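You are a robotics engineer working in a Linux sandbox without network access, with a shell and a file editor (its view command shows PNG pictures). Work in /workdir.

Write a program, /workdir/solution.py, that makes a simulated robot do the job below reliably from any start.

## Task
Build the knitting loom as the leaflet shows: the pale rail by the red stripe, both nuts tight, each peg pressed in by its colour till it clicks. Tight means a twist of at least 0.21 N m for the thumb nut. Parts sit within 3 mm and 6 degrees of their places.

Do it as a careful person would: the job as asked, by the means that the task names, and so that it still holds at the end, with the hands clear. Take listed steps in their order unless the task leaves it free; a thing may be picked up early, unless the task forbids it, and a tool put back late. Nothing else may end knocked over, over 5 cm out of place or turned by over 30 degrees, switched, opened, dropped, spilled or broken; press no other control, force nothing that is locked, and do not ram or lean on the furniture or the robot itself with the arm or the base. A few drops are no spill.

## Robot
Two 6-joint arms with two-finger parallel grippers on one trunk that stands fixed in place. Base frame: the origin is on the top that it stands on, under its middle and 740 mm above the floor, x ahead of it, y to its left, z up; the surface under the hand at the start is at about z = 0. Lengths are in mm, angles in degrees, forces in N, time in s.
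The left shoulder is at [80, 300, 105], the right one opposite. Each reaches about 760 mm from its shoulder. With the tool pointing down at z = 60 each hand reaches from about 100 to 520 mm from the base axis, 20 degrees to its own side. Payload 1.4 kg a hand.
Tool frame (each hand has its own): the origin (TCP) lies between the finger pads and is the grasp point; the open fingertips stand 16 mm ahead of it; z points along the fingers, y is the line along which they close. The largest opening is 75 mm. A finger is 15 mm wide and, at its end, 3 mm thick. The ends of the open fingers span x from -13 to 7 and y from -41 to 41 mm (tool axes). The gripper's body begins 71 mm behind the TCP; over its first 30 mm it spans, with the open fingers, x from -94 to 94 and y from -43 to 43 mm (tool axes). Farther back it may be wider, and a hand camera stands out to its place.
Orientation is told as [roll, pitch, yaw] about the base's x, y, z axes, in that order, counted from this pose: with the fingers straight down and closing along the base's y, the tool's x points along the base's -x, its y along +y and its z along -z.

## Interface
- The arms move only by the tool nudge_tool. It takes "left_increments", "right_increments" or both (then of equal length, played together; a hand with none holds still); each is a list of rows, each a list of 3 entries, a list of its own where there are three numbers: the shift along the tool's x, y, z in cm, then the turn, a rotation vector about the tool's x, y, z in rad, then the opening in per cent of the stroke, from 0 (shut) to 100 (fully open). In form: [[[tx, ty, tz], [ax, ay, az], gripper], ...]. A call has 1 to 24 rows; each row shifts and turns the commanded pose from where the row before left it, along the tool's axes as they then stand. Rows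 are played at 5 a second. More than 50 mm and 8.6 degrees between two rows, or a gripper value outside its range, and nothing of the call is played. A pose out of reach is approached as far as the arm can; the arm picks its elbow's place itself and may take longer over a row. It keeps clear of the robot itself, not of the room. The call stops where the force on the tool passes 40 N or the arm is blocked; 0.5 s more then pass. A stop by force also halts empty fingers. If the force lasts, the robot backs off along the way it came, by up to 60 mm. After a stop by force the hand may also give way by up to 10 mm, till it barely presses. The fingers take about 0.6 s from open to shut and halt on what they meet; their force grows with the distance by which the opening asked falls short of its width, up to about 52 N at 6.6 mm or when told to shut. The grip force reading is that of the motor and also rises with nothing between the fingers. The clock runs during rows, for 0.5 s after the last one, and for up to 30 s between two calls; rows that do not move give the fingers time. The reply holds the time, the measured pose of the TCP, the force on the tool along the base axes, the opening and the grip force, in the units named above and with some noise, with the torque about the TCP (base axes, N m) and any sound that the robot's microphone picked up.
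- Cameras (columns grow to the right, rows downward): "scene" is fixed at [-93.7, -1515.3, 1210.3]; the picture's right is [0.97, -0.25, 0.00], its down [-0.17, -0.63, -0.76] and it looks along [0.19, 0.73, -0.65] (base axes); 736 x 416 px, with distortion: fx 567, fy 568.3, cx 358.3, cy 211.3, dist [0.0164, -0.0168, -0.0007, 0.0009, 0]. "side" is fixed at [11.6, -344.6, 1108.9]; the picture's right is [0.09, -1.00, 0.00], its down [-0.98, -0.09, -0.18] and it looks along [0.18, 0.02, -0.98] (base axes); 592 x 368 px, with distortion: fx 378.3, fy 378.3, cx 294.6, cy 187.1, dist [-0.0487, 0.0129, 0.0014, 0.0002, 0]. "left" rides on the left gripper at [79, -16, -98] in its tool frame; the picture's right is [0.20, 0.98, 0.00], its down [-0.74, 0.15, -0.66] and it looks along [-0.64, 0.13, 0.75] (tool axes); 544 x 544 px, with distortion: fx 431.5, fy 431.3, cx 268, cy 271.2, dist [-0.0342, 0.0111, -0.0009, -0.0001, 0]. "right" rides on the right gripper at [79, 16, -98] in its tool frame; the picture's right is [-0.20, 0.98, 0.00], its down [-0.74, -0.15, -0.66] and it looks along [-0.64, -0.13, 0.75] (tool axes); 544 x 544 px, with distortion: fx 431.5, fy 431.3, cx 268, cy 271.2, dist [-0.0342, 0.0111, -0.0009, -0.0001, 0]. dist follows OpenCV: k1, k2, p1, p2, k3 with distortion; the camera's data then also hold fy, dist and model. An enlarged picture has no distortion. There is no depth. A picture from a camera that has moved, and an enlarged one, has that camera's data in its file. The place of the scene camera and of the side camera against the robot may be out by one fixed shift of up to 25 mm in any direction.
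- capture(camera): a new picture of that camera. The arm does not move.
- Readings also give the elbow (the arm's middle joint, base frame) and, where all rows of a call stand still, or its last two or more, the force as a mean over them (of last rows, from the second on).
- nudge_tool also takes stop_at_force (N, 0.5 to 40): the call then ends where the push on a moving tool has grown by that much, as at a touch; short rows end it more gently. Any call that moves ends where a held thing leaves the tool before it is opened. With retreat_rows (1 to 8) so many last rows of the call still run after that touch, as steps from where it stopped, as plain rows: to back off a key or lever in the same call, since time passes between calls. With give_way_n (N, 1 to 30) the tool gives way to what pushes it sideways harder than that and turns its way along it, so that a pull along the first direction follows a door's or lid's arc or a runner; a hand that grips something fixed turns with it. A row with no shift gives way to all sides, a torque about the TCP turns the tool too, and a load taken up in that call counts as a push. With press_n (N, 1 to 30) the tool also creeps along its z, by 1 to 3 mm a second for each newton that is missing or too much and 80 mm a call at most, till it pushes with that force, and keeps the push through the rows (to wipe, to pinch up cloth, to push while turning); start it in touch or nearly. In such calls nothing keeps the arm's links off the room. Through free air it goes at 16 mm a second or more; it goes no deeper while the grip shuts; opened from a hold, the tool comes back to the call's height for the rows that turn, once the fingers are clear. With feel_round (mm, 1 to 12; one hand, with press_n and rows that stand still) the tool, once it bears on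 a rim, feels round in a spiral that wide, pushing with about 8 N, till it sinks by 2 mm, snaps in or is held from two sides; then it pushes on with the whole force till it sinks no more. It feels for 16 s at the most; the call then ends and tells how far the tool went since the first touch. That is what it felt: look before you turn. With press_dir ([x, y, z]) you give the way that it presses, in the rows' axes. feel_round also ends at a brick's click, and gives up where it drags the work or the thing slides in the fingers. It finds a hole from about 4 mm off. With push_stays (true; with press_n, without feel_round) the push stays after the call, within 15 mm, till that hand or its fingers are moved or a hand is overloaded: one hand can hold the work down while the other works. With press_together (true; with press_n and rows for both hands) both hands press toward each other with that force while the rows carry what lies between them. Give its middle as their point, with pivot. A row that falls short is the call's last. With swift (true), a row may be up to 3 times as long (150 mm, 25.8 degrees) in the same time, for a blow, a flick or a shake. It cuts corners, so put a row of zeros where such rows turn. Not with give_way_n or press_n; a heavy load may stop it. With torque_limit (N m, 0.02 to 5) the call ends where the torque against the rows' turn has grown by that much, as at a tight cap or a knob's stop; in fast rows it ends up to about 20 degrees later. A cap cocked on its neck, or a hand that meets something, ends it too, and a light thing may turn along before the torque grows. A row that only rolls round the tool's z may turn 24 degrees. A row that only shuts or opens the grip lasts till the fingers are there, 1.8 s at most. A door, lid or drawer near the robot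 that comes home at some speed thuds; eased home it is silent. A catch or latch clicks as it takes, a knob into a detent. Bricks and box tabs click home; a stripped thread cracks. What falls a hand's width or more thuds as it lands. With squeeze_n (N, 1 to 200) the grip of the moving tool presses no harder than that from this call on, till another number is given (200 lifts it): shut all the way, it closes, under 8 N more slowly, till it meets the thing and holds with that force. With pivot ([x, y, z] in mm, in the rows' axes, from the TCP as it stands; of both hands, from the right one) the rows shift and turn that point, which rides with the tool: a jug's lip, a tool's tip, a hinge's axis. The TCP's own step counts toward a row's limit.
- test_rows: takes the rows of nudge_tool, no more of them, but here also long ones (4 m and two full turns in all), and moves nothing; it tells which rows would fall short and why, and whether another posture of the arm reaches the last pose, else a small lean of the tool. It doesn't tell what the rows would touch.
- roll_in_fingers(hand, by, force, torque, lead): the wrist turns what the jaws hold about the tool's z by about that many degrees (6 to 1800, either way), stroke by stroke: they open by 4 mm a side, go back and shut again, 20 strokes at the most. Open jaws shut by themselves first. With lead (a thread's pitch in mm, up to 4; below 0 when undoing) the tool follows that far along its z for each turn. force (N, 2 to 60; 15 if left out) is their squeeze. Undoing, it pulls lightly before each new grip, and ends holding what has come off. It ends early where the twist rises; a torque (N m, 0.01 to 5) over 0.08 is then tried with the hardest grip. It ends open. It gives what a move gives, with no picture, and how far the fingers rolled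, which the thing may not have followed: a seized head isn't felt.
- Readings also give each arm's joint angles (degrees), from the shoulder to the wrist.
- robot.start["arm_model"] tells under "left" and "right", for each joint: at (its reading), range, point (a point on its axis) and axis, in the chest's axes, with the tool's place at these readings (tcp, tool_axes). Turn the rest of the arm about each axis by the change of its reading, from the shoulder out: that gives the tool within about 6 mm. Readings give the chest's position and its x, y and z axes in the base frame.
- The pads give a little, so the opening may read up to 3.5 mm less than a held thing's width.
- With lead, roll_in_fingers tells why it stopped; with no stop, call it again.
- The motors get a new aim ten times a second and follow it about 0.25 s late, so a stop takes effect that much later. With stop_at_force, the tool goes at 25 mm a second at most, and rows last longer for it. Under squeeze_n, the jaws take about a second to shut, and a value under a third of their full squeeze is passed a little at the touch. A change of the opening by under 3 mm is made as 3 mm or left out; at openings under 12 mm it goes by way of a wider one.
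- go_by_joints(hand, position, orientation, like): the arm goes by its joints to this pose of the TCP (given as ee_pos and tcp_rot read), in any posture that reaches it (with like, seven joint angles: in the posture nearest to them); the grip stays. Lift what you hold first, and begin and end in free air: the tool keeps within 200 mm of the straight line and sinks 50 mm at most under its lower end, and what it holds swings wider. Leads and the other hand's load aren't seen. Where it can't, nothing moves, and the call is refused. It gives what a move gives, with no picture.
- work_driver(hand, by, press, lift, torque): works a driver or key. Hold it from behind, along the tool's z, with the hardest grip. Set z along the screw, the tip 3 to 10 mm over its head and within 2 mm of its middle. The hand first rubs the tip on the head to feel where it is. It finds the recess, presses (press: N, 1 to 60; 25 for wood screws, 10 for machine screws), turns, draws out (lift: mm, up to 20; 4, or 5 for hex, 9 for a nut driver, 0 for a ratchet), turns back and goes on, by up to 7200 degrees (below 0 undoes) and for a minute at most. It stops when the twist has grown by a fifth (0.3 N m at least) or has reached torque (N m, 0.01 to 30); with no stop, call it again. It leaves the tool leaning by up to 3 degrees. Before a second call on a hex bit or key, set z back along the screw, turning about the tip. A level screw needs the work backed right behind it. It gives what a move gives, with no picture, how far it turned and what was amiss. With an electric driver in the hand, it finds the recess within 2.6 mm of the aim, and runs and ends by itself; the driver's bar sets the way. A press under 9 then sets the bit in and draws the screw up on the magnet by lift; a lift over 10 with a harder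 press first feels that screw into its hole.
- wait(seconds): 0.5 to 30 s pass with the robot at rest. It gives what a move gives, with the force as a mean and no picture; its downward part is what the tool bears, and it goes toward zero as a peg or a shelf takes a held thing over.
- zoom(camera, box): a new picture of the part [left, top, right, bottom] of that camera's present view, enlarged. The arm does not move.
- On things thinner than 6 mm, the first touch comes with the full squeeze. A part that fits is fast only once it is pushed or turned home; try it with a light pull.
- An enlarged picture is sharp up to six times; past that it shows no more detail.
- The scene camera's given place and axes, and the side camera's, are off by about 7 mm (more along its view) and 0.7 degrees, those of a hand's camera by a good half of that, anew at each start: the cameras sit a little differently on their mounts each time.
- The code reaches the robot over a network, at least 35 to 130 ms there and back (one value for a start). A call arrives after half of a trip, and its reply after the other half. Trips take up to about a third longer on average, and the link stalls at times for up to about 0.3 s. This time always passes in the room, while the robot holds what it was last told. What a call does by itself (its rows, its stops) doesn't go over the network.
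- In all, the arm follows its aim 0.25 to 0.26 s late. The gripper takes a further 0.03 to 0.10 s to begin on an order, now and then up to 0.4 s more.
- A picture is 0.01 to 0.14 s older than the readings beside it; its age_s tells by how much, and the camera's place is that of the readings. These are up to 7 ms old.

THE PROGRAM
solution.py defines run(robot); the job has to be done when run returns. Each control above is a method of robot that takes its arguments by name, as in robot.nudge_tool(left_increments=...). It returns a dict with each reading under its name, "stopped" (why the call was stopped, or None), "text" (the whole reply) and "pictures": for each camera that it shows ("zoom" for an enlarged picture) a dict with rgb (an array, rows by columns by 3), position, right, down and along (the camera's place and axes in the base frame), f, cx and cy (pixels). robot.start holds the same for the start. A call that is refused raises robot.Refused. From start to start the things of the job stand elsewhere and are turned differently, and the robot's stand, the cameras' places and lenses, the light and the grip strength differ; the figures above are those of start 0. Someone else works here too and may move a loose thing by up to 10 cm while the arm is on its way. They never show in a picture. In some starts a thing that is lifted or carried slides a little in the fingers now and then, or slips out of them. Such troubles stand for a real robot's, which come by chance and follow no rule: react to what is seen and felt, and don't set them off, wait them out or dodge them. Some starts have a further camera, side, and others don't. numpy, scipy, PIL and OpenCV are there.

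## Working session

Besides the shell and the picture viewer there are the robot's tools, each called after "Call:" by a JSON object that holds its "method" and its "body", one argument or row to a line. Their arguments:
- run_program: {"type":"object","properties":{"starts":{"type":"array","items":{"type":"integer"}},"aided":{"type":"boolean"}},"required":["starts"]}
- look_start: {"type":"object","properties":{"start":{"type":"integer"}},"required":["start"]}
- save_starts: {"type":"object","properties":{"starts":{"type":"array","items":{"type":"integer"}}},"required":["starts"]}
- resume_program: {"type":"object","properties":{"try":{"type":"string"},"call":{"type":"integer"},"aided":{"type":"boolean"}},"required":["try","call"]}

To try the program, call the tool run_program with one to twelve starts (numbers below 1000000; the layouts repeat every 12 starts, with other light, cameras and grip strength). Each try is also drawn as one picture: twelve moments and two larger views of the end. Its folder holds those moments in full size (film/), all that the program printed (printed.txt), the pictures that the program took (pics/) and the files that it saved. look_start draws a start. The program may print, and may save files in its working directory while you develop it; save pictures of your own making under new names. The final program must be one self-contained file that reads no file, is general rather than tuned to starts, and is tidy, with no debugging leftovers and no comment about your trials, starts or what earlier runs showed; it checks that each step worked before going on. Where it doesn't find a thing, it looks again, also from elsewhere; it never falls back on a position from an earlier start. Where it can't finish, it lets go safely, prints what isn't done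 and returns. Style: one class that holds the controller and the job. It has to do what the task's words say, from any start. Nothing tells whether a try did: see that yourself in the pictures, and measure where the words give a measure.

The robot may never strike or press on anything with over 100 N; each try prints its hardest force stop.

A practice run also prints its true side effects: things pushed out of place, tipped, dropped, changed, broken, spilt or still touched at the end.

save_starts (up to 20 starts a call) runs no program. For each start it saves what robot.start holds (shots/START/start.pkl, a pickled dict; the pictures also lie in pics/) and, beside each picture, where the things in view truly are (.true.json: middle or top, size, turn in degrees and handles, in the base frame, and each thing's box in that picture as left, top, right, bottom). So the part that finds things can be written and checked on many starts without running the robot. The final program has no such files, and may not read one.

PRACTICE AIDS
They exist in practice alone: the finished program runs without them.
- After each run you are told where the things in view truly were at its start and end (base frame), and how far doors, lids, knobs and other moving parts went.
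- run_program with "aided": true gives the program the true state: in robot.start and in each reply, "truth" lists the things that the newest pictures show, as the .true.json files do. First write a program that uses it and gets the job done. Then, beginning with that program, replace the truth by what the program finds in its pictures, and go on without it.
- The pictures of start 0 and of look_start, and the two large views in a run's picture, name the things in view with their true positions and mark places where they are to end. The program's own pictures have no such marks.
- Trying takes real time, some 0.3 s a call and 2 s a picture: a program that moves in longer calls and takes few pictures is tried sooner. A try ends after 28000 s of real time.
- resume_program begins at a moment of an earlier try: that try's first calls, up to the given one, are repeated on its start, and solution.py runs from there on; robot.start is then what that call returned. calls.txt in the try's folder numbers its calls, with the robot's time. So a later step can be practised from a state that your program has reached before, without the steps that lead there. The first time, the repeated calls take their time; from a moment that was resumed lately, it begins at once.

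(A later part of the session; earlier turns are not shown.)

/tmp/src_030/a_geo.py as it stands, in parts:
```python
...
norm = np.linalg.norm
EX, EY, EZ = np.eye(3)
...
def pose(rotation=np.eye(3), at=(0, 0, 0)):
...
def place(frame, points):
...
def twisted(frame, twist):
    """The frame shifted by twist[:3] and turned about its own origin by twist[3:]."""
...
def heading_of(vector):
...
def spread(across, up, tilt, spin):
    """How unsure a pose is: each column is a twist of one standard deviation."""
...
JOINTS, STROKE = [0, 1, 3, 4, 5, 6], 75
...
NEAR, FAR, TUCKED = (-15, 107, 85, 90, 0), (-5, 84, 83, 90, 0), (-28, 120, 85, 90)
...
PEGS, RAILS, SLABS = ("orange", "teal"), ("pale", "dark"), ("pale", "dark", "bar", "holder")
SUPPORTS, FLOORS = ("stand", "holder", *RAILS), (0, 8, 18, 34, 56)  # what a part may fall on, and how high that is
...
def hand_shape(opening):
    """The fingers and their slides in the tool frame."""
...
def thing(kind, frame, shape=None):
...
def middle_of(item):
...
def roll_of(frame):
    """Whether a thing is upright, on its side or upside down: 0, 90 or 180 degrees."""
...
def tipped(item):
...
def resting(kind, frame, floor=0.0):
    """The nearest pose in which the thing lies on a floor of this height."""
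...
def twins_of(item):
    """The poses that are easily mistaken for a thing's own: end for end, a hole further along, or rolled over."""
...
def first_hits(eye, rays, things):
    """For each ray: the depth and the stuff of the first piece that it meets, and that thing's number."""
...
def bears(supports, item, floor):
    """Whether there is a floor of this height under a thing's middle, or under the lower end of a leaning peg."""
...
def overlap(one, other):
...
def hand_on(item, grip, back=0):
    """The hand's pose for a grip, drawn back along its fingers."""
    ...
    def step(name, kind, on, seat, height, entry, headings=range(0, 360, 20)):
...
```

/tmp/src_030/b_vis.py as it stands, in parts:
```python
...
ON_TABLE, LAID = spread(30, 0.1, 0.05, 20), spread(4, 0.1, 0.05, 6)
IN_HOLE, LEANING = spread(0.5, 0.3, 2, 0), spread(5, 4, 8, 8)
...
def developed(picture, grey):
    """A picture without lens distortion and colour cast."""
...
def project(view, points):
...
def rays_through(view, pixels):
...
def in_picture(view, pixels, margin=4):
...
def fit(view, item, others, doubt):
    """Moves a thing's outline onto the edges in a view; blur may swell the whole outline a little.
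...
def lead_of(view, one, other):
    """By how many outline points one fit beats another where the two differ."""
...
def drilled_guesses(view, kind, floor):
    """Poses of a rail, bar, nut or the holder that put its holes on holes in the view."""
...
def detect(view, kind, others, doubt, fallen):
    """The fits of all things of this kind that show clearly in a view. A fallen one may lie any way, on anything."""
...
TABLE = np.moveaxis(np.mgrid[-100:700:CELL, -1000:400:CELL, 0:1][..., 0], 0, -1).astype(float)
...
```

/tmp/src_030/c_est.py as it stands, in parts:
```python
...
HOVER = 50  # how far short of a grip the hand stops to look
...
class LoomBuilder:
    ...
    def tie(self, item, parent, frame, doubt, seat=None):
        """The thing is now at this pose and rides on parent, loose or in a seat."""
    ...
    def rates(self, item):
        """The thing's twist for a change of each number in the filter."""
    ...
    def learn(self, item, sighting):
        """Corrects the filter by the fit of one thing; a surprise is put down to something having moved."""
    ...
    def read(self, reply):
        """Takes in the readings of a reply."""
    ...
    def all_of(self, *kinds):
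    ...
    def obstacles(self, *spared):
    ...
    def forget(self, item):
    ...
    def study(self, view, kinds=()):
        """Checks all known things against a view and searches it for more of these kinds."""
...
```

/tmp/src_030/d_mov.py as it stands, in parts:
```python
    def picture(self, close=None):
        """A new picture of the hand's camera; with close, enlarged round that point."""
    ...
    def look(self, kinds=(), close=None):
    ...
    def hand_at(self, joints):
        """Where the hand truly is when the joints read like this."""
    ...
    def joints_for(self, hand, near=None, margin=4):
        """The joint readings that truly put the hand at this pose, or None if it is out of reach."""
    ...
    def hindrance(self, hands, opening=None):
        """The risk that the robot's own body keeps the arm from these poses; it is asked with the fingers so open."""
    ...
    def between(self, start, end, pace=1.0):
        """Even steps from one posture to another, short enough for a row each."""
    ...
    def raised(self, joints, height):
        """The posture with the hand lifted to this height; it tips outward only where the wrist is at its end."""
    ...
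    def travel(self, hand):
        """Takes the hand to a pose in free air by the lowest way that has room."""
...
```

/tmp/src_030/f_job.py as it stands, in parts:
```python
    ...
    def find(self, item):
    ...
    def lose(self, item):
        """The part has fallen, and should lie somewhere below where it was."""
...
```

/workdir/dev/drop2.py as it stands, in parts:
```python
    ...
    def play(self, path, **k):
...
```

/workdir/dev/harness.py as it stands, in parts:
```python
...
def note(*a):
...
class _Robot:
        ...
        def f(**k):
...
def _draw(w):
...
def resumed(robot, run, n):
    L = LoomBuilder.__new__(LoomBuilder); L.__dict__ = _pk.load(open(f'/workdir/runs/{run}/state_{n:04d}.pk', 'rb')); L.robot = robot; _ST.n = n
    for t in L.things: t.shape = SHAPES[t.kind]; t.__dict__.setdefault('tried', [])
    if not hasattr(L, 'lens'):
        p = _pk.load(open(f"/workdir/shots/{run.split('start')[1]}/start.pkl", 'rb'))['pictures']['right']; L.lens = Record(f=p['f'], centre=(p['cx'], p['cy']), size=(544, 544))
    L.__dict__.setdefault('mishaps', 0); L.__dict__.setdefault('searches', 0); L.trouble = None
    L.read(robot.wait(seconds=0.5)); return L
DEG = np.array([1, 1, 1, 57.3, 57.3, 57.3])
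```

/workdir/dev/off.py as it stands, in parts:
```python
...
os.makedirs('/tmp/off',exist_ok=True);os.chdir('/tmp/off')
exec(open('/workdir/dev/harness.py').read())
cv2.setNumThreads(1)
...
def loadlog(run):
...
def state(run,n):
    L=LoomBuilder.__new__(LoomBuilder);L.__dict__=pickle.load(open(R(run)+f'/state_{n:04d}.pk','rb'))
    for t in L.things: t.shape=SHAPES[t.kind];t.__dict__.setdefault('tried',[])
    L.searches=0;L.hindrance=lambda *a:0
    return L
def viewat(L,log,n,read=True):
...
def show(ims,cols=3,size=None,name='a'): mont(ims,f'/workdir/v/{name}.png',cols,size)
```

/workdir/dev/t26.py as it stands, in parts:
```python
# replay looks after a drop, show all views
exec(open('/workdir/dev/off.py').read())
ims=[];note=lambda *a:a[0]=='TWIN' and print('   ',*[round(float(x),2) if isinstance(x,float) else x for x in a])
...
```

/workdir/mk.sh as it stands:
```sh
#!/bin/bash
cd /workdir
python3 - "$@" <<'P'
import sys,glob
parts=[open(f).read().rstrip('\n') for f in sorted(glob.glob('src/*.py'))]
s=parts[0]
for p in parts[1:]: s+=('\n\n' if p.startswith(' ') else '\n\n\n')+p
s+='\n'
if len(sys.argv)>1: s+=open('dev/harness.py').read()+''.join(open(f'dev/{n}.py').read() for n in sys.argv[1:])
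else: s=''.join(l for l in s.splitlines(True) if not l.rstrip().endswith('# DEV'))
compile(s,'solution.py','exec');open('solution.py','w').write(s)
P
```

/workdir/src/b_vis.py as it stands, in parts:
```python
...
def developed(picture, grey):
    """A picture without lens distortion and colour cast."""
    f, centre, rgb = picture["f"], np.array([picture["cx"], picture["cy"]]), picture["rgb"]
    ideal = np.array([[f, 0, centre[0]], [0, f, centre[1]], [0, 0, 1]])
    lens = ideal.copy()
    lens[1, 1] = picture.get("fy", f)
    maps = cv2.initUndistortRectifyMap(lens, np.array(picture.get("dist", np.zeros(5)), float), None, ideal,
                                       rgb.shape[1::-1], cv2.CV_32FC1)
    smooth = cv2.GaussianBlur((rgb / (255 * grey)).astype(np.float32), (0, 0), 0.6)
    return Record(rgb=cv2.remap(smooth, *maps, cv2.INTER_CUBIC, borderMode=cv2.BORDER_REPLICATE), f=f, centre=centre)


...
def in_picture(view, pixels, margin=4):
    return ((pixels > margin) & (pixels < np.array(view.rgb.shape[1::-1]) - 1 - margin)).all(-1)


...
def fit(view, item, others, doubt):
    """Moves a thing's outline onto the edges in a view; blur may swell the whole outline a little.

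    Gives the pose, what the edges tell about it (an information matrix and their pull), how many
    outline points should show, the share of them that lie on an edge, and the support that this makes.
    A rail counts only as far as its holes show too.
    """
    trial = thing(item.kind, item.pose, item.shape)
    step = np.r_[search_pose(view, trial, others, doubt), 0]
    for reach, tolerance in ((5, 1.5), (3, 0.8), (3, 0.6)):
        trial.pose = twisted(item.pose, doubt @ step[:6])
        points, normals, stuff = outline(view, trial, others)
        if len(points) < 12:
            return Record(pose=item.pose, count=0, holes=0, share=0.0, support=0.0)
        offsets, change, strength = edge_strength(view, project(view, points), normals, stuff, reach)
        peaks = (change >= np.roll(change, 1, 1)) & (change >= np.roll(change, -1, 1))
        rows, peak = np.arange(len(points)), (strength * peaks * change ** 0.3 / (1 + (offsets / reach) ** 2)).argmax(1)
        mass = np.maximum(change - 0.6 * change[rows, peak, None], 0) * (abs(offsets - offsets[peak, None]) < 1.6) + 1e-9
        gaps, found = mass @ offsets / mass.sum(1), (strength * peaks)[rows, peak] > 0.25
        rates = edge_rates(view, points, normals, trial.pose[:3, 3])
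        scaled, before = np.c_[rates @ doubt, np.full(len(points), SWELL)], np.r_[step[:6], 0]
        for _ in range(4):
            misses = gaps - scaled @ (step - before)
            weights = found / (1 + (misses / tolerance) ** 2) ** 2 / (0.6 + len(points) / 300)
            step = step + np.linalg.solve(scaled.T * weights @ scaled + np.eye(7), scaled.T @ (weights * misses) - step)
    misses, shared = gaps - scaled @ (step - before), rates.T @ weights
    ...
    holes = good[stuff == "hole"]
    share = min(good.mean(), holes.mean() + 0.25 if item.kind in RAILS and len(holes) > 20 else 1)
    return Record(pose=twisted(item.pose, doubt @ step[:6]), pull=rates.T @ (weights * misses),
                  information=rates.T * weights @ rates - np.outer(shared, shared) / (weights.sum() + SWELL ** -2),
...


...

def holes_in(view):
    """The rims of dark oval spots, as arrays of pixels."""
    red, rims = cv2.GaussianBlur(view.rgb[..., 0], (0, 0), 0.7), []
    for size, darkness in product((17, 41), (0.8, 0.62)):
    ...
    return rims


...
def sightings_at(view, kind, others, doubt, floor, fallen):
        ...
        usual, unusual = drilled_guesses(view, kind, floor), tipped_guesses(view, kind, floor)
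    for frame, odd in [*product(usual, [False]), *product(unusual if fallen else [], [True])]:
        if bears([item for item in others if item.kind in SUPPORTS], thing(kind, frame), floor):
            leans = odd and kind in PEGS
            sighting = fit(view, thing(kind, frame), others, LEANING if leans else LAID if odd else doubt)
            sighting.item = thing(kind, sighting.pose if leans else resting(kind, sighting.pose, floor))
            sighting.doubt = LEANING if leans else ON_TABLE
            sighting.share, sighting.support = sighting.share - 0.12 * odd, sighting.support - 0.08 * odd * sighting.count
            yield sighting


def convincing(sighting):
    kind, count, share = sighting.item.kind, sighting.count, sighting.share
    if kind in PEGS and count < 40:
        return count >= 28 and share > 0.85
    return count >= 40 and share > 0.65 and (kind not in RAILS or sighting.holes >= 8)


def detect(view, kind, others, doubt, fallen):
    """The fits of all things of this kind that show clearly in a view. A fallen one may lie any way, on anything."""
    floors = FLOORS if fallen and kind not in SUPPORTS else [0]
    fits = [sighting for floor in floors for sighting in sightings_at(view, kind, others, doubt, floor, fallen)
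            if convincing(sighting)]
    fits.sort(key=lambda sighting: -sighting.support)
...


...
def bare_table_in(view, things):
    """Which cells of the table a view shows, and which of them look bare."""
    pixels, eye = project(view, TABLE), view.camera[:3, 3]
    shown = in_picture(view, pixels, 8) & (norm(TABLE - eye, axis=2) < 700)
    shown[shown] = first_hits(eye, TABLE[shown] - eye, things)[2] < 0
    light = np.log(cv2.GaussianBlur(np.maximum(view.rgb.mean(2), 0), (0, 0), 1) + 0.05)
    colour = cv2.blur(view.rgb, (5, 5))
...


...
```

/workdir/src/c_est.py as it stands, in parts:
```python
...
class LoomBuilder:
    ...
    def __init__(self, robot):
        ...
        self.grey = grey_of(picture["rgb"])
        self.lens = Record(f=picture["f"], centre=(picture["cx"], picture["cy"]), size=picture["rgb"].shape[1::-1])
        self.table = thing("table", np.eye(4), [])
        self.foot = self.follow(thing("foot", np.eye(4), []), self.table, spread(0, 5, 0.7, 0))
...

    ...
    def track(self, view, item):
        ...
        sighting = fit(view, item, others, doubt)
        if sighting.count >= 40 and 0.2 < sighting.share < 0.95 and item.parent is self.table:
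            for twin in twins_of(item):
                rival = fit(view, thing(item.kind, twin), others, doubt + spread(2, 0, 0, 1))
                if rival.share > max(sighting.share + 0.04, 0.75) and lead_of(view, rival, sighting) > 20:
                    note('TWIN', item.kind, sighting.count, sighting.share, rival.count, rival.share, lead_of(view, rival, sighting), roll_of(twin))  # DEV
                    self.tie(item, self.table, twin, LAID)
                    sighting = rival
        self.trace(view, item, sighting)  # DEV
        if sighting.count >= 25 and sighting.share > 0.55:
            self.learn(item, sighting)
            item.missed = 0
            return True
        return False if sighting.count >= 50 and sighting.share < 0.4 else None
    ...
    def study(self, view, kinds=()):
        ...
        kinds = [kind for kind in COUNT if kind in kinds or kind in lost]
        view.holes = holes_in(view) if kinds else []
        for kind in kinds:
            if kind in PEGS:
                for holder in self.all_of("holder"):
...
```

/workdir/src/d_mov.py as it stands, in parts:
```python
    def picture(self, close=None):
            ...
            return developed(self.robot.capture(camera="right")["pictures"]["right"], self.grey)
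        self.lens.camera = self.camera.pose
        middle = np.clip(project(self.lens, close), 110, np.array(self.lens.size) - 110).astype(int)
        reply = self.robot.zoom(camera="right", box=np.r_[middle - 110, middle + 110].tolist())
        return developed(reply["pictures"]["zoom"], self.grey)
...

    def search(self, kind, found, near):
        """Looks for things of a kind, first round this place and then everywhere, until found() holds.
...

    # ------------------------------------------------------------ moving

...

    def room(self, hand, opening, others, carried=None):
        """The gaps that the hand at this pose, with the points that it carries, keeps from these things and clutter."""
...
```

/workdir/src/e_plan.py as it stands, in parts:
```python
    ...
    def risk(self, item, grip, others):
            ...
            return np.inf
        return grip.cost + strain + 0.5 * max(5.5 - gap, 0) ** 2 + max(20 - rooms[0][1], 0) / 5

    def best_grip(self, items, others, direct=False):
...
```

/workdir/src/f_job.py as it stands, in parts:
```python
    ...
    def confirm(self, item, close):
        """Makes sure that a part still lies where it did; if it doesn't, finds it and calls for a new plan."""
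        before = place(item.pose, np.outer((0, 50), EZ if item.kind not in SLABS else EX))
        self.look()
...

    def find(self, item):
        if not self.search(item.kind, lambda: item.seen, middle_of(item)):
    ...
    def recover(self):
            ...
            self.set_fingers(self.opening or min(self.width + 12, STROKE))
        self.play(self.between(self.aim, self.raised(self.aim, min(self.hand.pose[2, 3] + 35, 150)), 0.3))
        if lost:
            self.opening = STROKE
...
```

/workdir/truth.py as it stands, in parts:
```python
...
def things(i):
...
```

View /workdir/runs/030_start166/film.png

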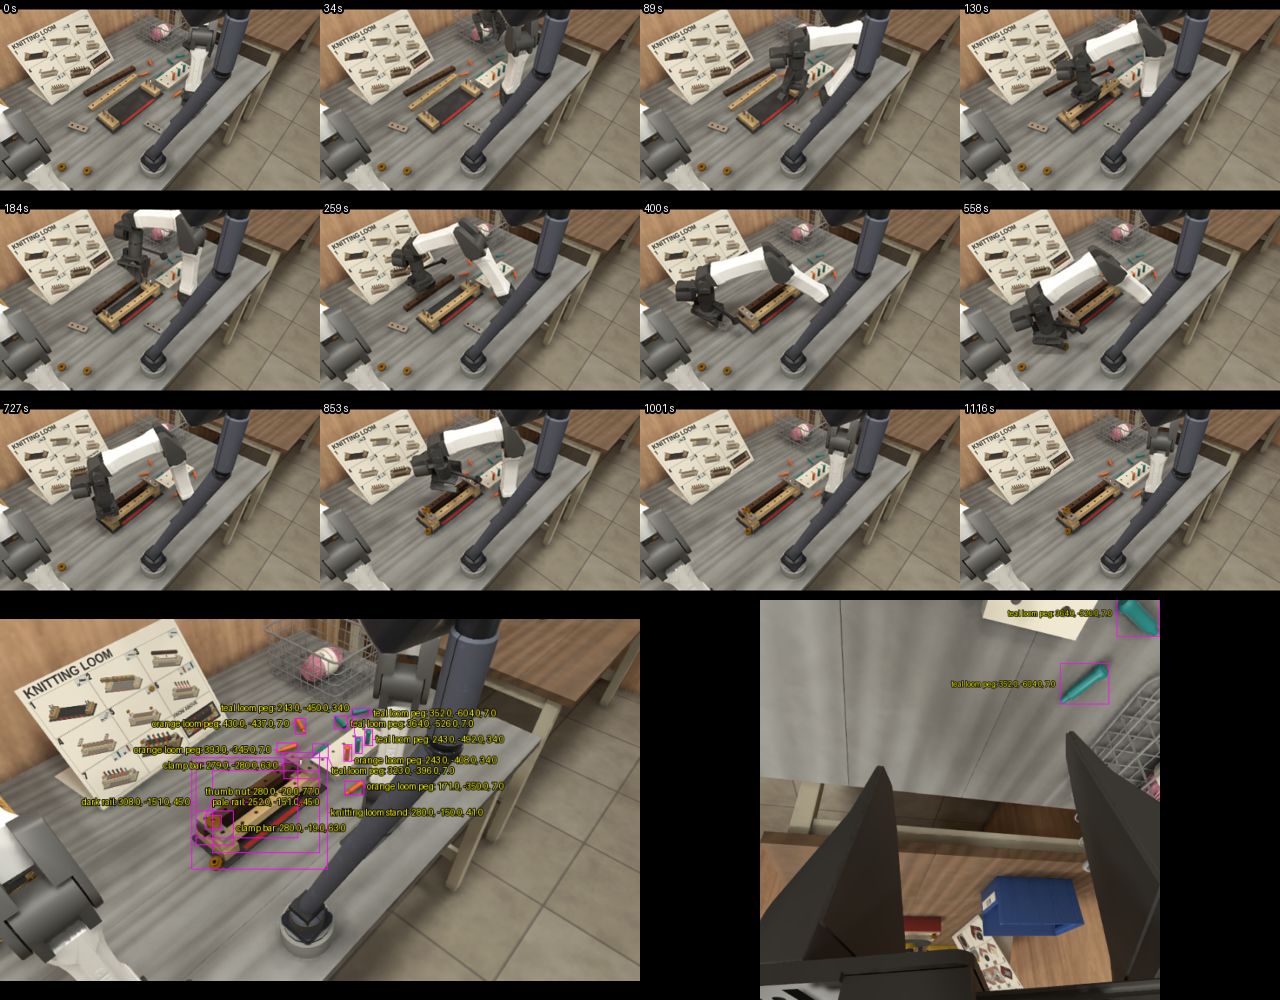

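```bash
cd /workdir && cat > /tmp/p7.py <<'P'
import sys; sys.path.insert(0,'/workdir/dev'); from ed import sub
sub('b_vis',
'''    """A picture without lens distortion and colour cast."""''','''    """A picture without lens distortion and colour cast, and the holes that show in it."""''',
'''    return Record(rgb=cv2.remap(smooth, *maps, cv2.INTER_CUBIC, borderMode=cv2.BORDER_REPLICATE), f=f, centre=centre)
''','''    straight = cv2.remap(smooth, *maps, cv2.INTER_CUBIC, borderMode=cv2.BORDER_REPLICATE)
    return Record(rgb=straight, holes=holes_in(straight), f=f, centre=centre, size=np.array(rgb.shape[1::-1]))
''',
'''(pixels < np.array(view.rgb.shape[1::-1]) - 1 - margin)).all(-1)
''','''(pixels < view.size - 1 - margin)).all(-1)


def in_sight(view, points, things, margin):
    """Which of these points lie in the picture and aren't hidden by the things."""
    shown, eye = in_picture(view, project(view, points), margin), view.camera[:3, 3]
    shown[shown] = first_hits(eye, points[shown] - eye, things)[0] > 1
    return shown
''',
'''def holes_in(view):''','''def holes_in(rgb):''',
'''cv2.GaussianBlur(view.rgb[..., 0], (0, 0), 0.7), []''','''cv2.GaussianBlur(rgb[..., 0], (0, 0), 0.7), []''',
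'''    A rail counts only as far as its holes show too.
''','''    A rail counts only as far as its holes show too, and a tipped one only if no others do.
''',
'''            return Record(pose=item.pose, count=0, holes=0, share=0.0, support=0.0)''','''            return Record(kind=item.kind, pose=item.pose, count=0, holes=0, share=0.0, support=0.0)''',
'''    return Record(pose=twisted(item.pose, doubt @ step[:6]), pull=rates.T @ (weights * misses),''',
'''    if item.kind in RAILS and tipped(item) and view.holes:
        _, met, owner = first_hits(view.camera[:3, 3], rays_through(view, np.mean(view.holes, axis=1)), [trial, *others])
        share *= 0.75 ** ((owner == 0) & (met == item.kind)).sum()
    return Record(kind=item.kind, pose=twisted(item.pose, doubt @ step[:6]), pull=rates.T @ (weights * misses),''',
('''    for frame, odd in [*product(usual''','''def detect('''),
'''    for frame, odd in [*product(usual, [False]), *product(unusual if fallen else [], [True])]:
        propped = kind in RAILS and floor > 0
        if propped or bears([item for item in others if item.kind in SUPPORTS], thing(kind, frame), floor):
            if propped or (odd and kind in PEGS):
                sighting = fit(view, thing(kind, frame), others, LEANING)
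                sighting.item, sighting.doubt = thing(kind, sighting.pose), LEANING
            else:
                sighting = fit(view, thing(kind, resting(kind, frame, floor)), others, LAID if odd else doubt)
                sighting.item, sighting.doubt = thing(kind, resting(kind, sighting.pose, floor)), ON_TABLE
            sighting.share -= 0.12 * (odd or propped)
            sighting.support -= 0.08 * (odd + propped) * sighting.count
            yield sighting


def convincing(sighting):
    kind, count, share = sighting.kind, sighting.count, sighting.share
    if kind in PEGS and count < 40:
        return count >= 28 and share > 0.85
    return count >= 40 and share > 0.65 and (kind not in RAILS or sighting.holes >= 8)


''',
'''    floors = FLOORS if fallen and kind not in SUPPORTS else [0]''','''    floors = FLOORS if fallen and kind not in ("stand", "holder") else [0]''',
'''    pixels, eye = project(view, TABLE), view.camera[:3, 3]
    shown = in_picture(view, pixels, 8) & (norm(TABLE - eye, axis=2) < 700)
    shown[shown] = first_hits(eye, TABLE[shown] - eye, things)[2] < 0
''','''    pixels = project(view, TABLE)
    shown = in_sight(view, TABLE, things, 8) & (norm(TABLE - view.camera[:3, 3], axis=2) < 700)
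''')
sub('c_est',
'''        self.lens = Record(f=picture["f"], centre=(picture["cx"], picture["cy"]), size=picture["rgb"].shape[1::-1])
''','''        self.lens = developed(picture, self.grey)
        self.lens.rgb = None  # DEV
''',
('''        if sighting.count >= 40 and 0.2 < sighting.share''','''            self.learn(item, sighting)
            item.missed = 0'''),
'''        if sighting.count >= 40 and 0.2 < sighting.share < 0.95 and item.parent is self.table:
            slid = drilled_guesses(view, item.kind, 0) if item.kind in RAILS else []
            for twin in [frame for frame in slid if overlap(thing(item.kind, frame), item)] + twins_of(item):
                rival = fit(view, thing(item.kind, twin), others, doubt + spread(2, 0, 0, 1))
                if convincing(rival) and rival.share > max(sighting.share + 0.04, 0.75) and lead_of(view, rival, sighting) > 20:
                    note('TWIN', item.kind, sighting.count, sighting.share, rival.count, rival.share, lead_of(view, rival, sighting), roll_of(twin))  # DEV
                    self.tie(item, self.table, twin, LAID)
                    sighting = rival
        self.trace(view, item, sighting)  # DEV
        lost = item.missed and item.parent is self.table
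        if convincing(sighting) or (sighting.count >= 25 and sighting.share > 0.55 and not lost):
''',
'''        view.holes = holes_in(view) if kinds else []
        for kind in kinds:
''','''        for kind in kinds:
''')
sub('d_mov',
'''        self.lens.camera = self.camera.pose
        middle = np.clip(project(self.lens, close), 110, np.array(self.lens.size) - 110).astype(int)
''','''        self.lens.camera = self.camera.pose
        middle = np.clip(project(self.lens, close), 110, self.lens.size - 110).astype(int)
''',
('''    def search(self''','''    # ------------------------------------------------------------ moving'''),
'''    def shows(self, hand, points, things):
        """Which of these points the camera would see among the things, with the hand at this pose."""
        self.lens.camera = hand @ self.camera.local
        return in_sight(self.lens, points, things, 30)

    def search(self, kind, found, near):
        """Looks for things of a kind until found() holds, always from where most unseen table near this place shows."""
        spots = TABLE[::4, ::4].reshape(-1, 3) + 9 * EZ
        spots = spots[norm(spots - self.arm.points[0], axis=1) < 620]
        worth, lookouts = 0.01 + np.exp(-norm(spots - near, axis=1) / 60), []
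        for bearing, bend, roll in product(range(-80, 81, 16), (TUCKED, NEAR, FAR), range(-108, 109, 36)):
            hand = self.hand_at(np.array([bearing * (1 - 0.04 * (self.searches % 4)), *bend[:4], roll]))
            sight = self.shows(hand, spots, [thing("hand", hand, self.hand.shape), *self.obstacles()])
            lookouts.append((hand, sight * np.minimum(330 / norm(spots - self.lens.camera[:3, 3], axis=1), 1) ** 2))
        for _ in range(30):
            hand, sight = lookouts.pop(np.argmax([sight @ worth for _, sight in lookouts]))
            if self.room(hand, STROKE, self.obstacles()).min() > 15 and not self.hindrance([hand]):
                self.travel(hand)
                self.look([kind])
                if found():
                    return True
                worth *= 1 - 0.75 * sight
        self.searches += 1
        return False

''',
'''    def room(self, hand''','''    def rise(self, by):
        self.play(self.between(self.aim, self.raised(self.aim, min(self.hand.pose[2, 3] + by, 150)), 0.3))

    def room(self, hand''')
sub('e_plan',
'''        return grip.cost + strain + 0.5 * max(5.5 - gap, 0) ** 2 + max(20 - rooms[0][1], 0) / 5
''','''        spot = place(item.pose, [grip.spot]) + 5 * EZ
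        hidden = sum(not self.shows(hand_on(item, grip, back), spot, others)[0] for back in (HOVER, 22))
        return grip.cost + strain + 2 * hidden + 0.5 * max(5.5 - gap, 0) ** 2 + max(20 - rooms[0][1], 0) / 5
''')
sub('f_job',
('''        before = place(item.pose, np.outer''','''    def find(self'''),
'''        marks = np.outer((0, 50), EX if item.kind in SLABS else EZ)
        before = place(item.pose, marks)
        self.look()
        seen = item.seen
        if close or not seen:
            self.look(close=middle_of(item))
        seen = seen or item.seen
        if not seen:
            item.missed += 1
            if item.parent is not self.table and item.parent.seen:
                self.tie(item, self.table, item.pose, ON_TABLE)
            self.rise(20)
            self.find(item)
        if abs(place(item.pose, marks) - before).max() > 7:
            item.tried = []
            raise RuntimeError(f"a {item.kind} part has moved")
        if not seen:
            raise RuntimeError(f"a {item.kind} part doesn't show from close by")

''',
'''        self.play(self.between(self.aim, self.raised(self.aim, min(self.hand.pose[2, 3] + 35, 150)), 0.3))
''','''        self.rise(35)
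''')
P
python3 /tmp/p7.py; python3 - <<'P'
import re
s=open('/workdir/dev/off.py').read()
s=s.replace("L.searches=0;","L.searches=0;L.lens.size=np.array(L.lens.size);")
open('/workdir/dev/off.py','w').write(s)
s=open('/workdir/dev/harness.py').read()
s=s.replace("L.trouble = None\n","L.trouble = None; L.lens.size = np.array(L.lens.size)\n")
open('/workdir/dev/harness.py','w').write(s)
P
cat > dev/t27.py <<'P'
# replay looks from a state: RUN:state:nviews:kind[:lose]
exec(open('/workdir/dev/off.py').read())
ims=[];note=lambda *a:a[0]=='TWIN' and print('   ',*[round(float(x),2) if isinstance(x,float) else x for x in a])
for a in sys.argv[1:]:
    run,n0,k,kind=a.split(':')[:4];n0=int(n0);log=loadlog(run);L=state(run,n0);c=0
    if L.held: lost=L.held;L.held=None;L.read(log[n0][2]);L.lose(lost)
    for n in range(n0+1,n0+200):
        if log[n-1][0] in('capture','zoom'):
            t0=time.time();w=viewat(L,log,n);t1=time.time();L.study(w);c+=1
            print(run[-3:],n,log[n-1][0],f'{t1-t0:.2f} {time.time()-t1:.1f}s',[(t.seen,middle_of(t).round().tolist(),round(heading_of(t.pose[:3,0])),round(np.degrees(np.arccos(t.pose[2,2])))) for t in L.all_of(kind)],'/'.join(f'{f.count}:{f.share:.2f}' for kk,f,_,_ in w.fits if kk==kind and f.count))
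            ims.append(_draw(w))
            if c>=int(k): break
show(ims,4,450)
P
python3 dev/t27.py 030_start167:48:2:pale 030_start167:160:6:pale 030_start165:132:3:pale 030_start164:108:3:pale 030_start161:71:4:pale 029_start161:70:3:pale 029_start160:138:3:dark 029_start163:148:3:dark 029_start164:128:2:pale 029_start167:80:2:pale
```

```text
    TWIN pale 250 0.48 199 1.0 163 0
167 67 capture 0.05 0.4s [(True, [399.0, -91.0, 11.0], -88, 0)] 199:1.00
167 68 zoom 0.04 0.6s [(True, [399.0, -91.0, 11.0], -88, 0)] 297:0.88
167 165 capture 0.06 4.4s [(False, [425.0, -137.0, 13.0], 91, 90)] 80:0.07
167 167 capture 0.07 3.6s [(True, [368.0, -82.0, 28.0], 156, 177)] 157:0.01/124:0.87
167 169 capture 0.05 1.3s [(True, [366.0, -82.0, 29.0], 156, 177)] 96:0.93
167 171 capture 0.06 0.3s [(True, [367.0, -81.0, 28.0], 155, 176)] 135:0.96
167 173 capture 0.06 0.4s [(True, [367.0, -81.0, 27.0], 155, 176)] 68:0.93
167 175 capture 0.06 0.3s [(True, [367.0, -81.0, 27.0], 155, 176)] 77:1.00
165 137 capture 0.06 3.2s [(None, [285.0, -242.0, 11.0], -83, 0)] 199:0.40
165 149 capture 0.05 1.6s [(False, [285.0, -242.0, 11.0], -83, 0)] 223:0.07
165 150 zoom 0.04 1.1s [(None, [285.0, -242.0, 11.0], -83, 0)] 
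164 113 capture 0.05 4.4s [(True, [384.0, -199.0, 13.0], -88, 90)] 130:0.15/197:0.82
164 122 capture 0.04 0.2s [(True, [383.0, -200.0, 13.0], -88, 90)] 227:0.97
164 123 zoom 0.03 0.1s [(True, [383.0, -200.0, 13.0], -87, 90)] 233:1.00
161 76 capture 0.04 3.3s [(False, [259.0, -245.0, 11.0], 91, 0)] 155:0.04
161 78 capture 0.04 2.5s [(False, [259.0, -245.0, 11.0], 91, 0)] 151:0.06
161 81 capture 0.04 0.4s [(False, [259.0, -245.0, 11.0], 91, 0)] 152:0.05
161 83 capture 0.07 3.7s [(True, [373.0, -233.0, 11.0], -89, 180)] 131:0.15/169:0.88
161 76 capture 0.05 0.3s [(False, [238.0, -251.0, 11.0], 92, 0)] 181:0.04
161 79 capture 0.05 2.6s [(False, [238.0, -251.0, 11.0], 92, 0)] 208:0.07
161 81 capture 0.05 3.5s [(False, [238.0, -251.0, 11.0], 92, 0)] 146:0.03
160 143 capture 0.04 1.6s [(True, [378.0, -223.0, 13.0], 88, 90)] 146:0.25/119:0.88
160 168 capture 0.03 0.2s [(True, [377.0, -222.0, 13.0], 88, 90)] 152:0.95
160 169 zoom 0.03 0.2s [(None, [377.0, -222.0, 13.0], 88, 90)] 163:0.48
163 153 capture 0.04 1.4s [(True, [366.0, -246.0, 13.0], 94, 90)] 176:0.10/148:0.88
163 155 capture 0.04 0.2s [(True, [366.0, -246.0, 13.0], 94, 90)] 90:1.00
163 158 capture 0.04 0.2s [(True, [366.0, -246.0, 13.0], 94, 90)] 80:1.00
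164 133 capture 0.04 1.9s [(True, [355.0, -170.0, 11.0], -84, 180)] 182:0.05/162:0.88
164 135 capture 0.04 0.3s [(True, [355.0, -170.0, 11.0], -84, 180)] 119:0.73
167 85 capture 0.04 1.2s [(True, [380.0, -142.0, 11.0], -86, 180)] 127:0.03/136:0.88
167 87 capture 0.04 0.2s [(True, [380.0, -142.0, 11.0], -86, 180)] 109:1.00
```

```bash
cd /workdir && python3 dev/t27.py 030_start165:132:3:pale 030_start161:71:3:pale 029_start161:70:3:pale 029_start160:138:3:dark >/dev/null
```

```text
(no output)
```

View /workdir/v/a.png

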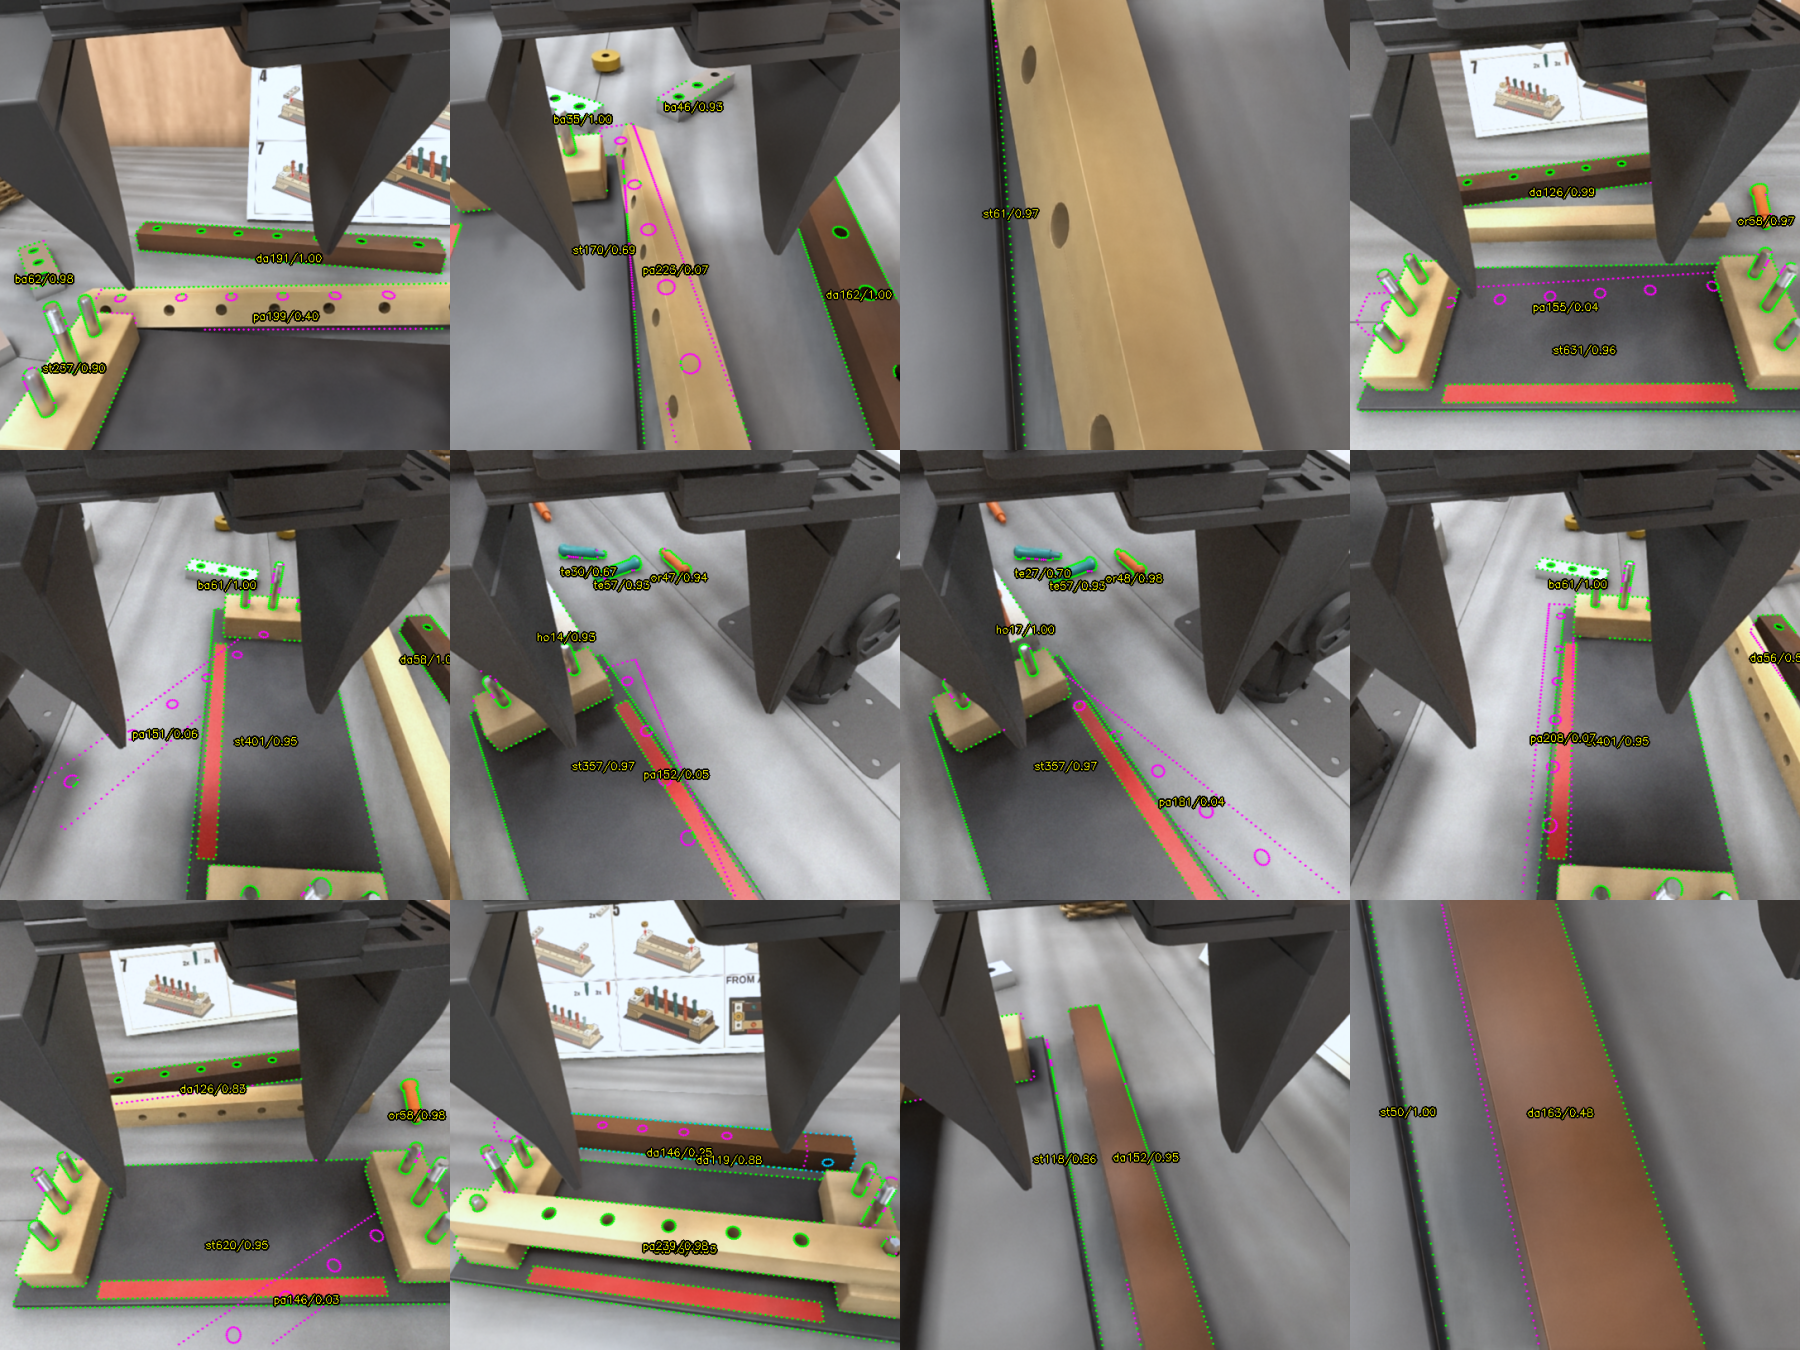

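```bash
cd /workdir && cat > dev/t28.py <<'P'
exec(open('/workdir/dev/off.py').read())
ims=[]
for run,n,near in (('030_start166',647,(270,9,8)),('030_start157',829,(308,-102,8)),('030_start157',829,(300,-500,8))):
    L=state(run,n);L.forget(L.held);L.held=None;L.hand.shape=hand_shape(75);H=[];L.travel=lambda h:H.append(h);L.look=lambda k:None
    t0=time.time();L.search('nut',lambda:False,np.array(near,float));print(len(H),time.time()-t0,[L.joints_for(h,margin=0)[[0,1,5]].round().tolist() for h in H[:8]])
    P=TABLE+9*EZ;first=np.full(P.shape[:2],99)
    for i,h in reversed(list(enumerate(H))):
        s=L.shows(h,P,[thing('hand',h,L.hand.shape),*L.obstacles()])&(norm(P-L.lens.camera[:3,3],axis=2)<480);first[s]=i
    im=cv2.applyColorMap(np.uint8(np.clip(first*255/24,0,255)),cv2.COLORMAP_JET);im[first==99]=0
    im=cv2.resize(im,None,fx=3,fy=3,interpolation=cv2.INTER_NEAREST);cv2.circle(im,(int(700/5*3),int(180/5*3)),int(540/5*3),(255,255,255),1);ims.append(im[::-1,::-1].copy())
cv2.imwrite('/workdir/v/a.png',np.vstack(ims))
P
python3 dev/t28.py
```

```text
27 1.1351208686828613 [[64.0, -5.0, 108.0], [48.0, -5.0, -108.0], [64.0, -5.0, 36.0], [32.0, -5.0, -108.0], [80.0, -15.0, -0.0], [32.0, -5.0, -72.0], [32.0, -5.0, 108.0], [-80.0, -15.0, -36.0]]
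27 1.1168975830078125 [[32.0, -15.0, -72.0], [48.0, -15.0, 72.0], [48.0, -5.0, 108.0], [16.0, -15.0, -108.0], [64.0, -5.0, 108.0], [48.0, -15.0, -36.0], [32.0, -5.0, 108.0], [-80.0, -28.0, 0.0]]
27 1.3195610046386719 [[-32.0, -15.0, 0.0], [-64.0, -15.0, -72.0], [-0.0, -15.0, 72.0], [-80.0, -15.0, -108.0], [-32.0, -5.0, -108.0], [-80.0, -5.0, -108.0], [80.0, -28.0, 36.0], [16.0, -5.0, 108.0]]
```

View /workdir/v/a.png

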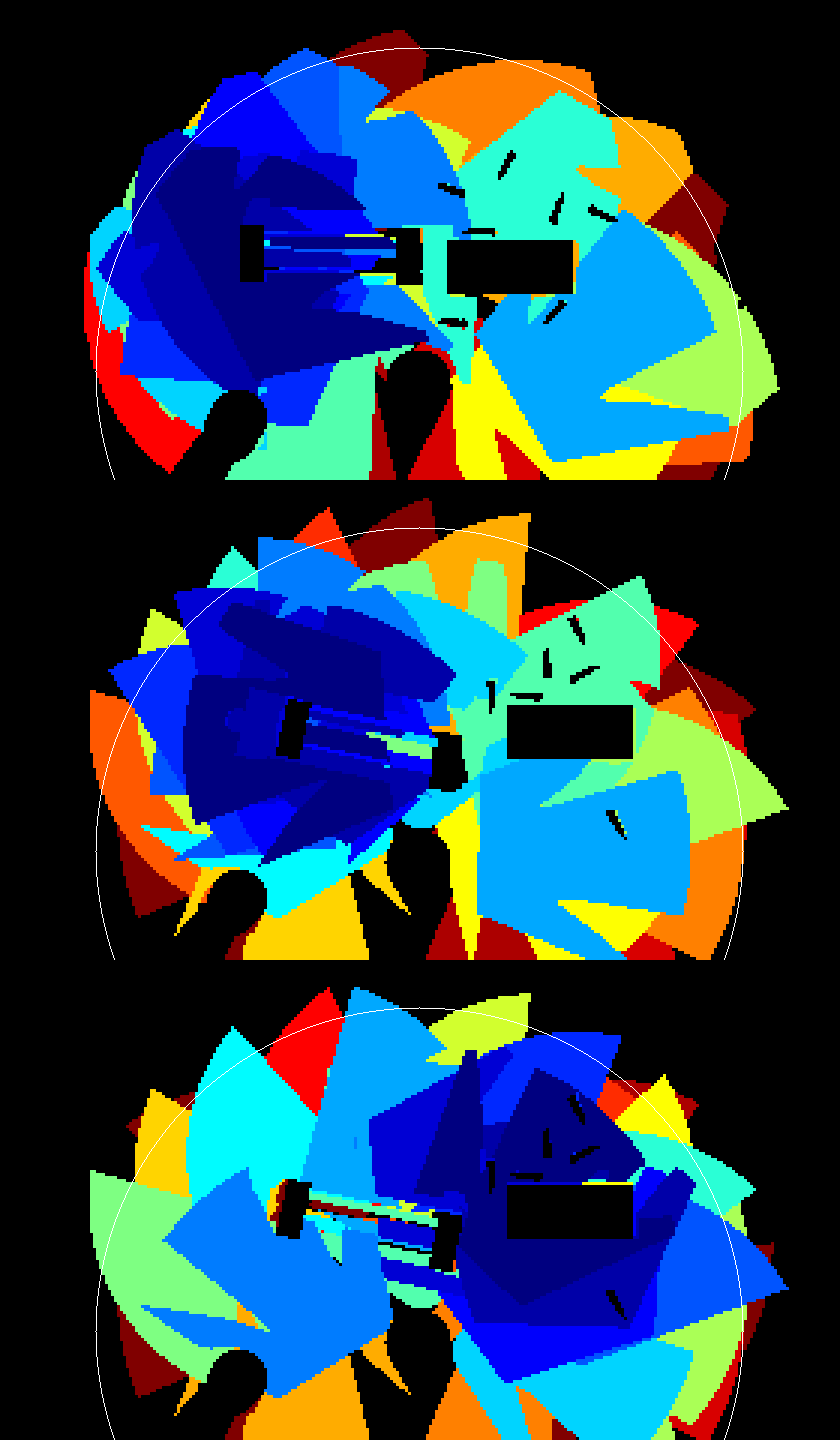

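```bash
cd /workdir && python3 dev/t21.py 027_start146 && python3 dev/t19.py 027_start151 && ./mk.sh full && cp -r src /tmp/src_031
```

```text
   put down [ 334.82 -481.31   17.04]
   put down [ 144.71 -649.29   17.48]
The loom is built.
027_start146 651 56
151 18 [] []
```

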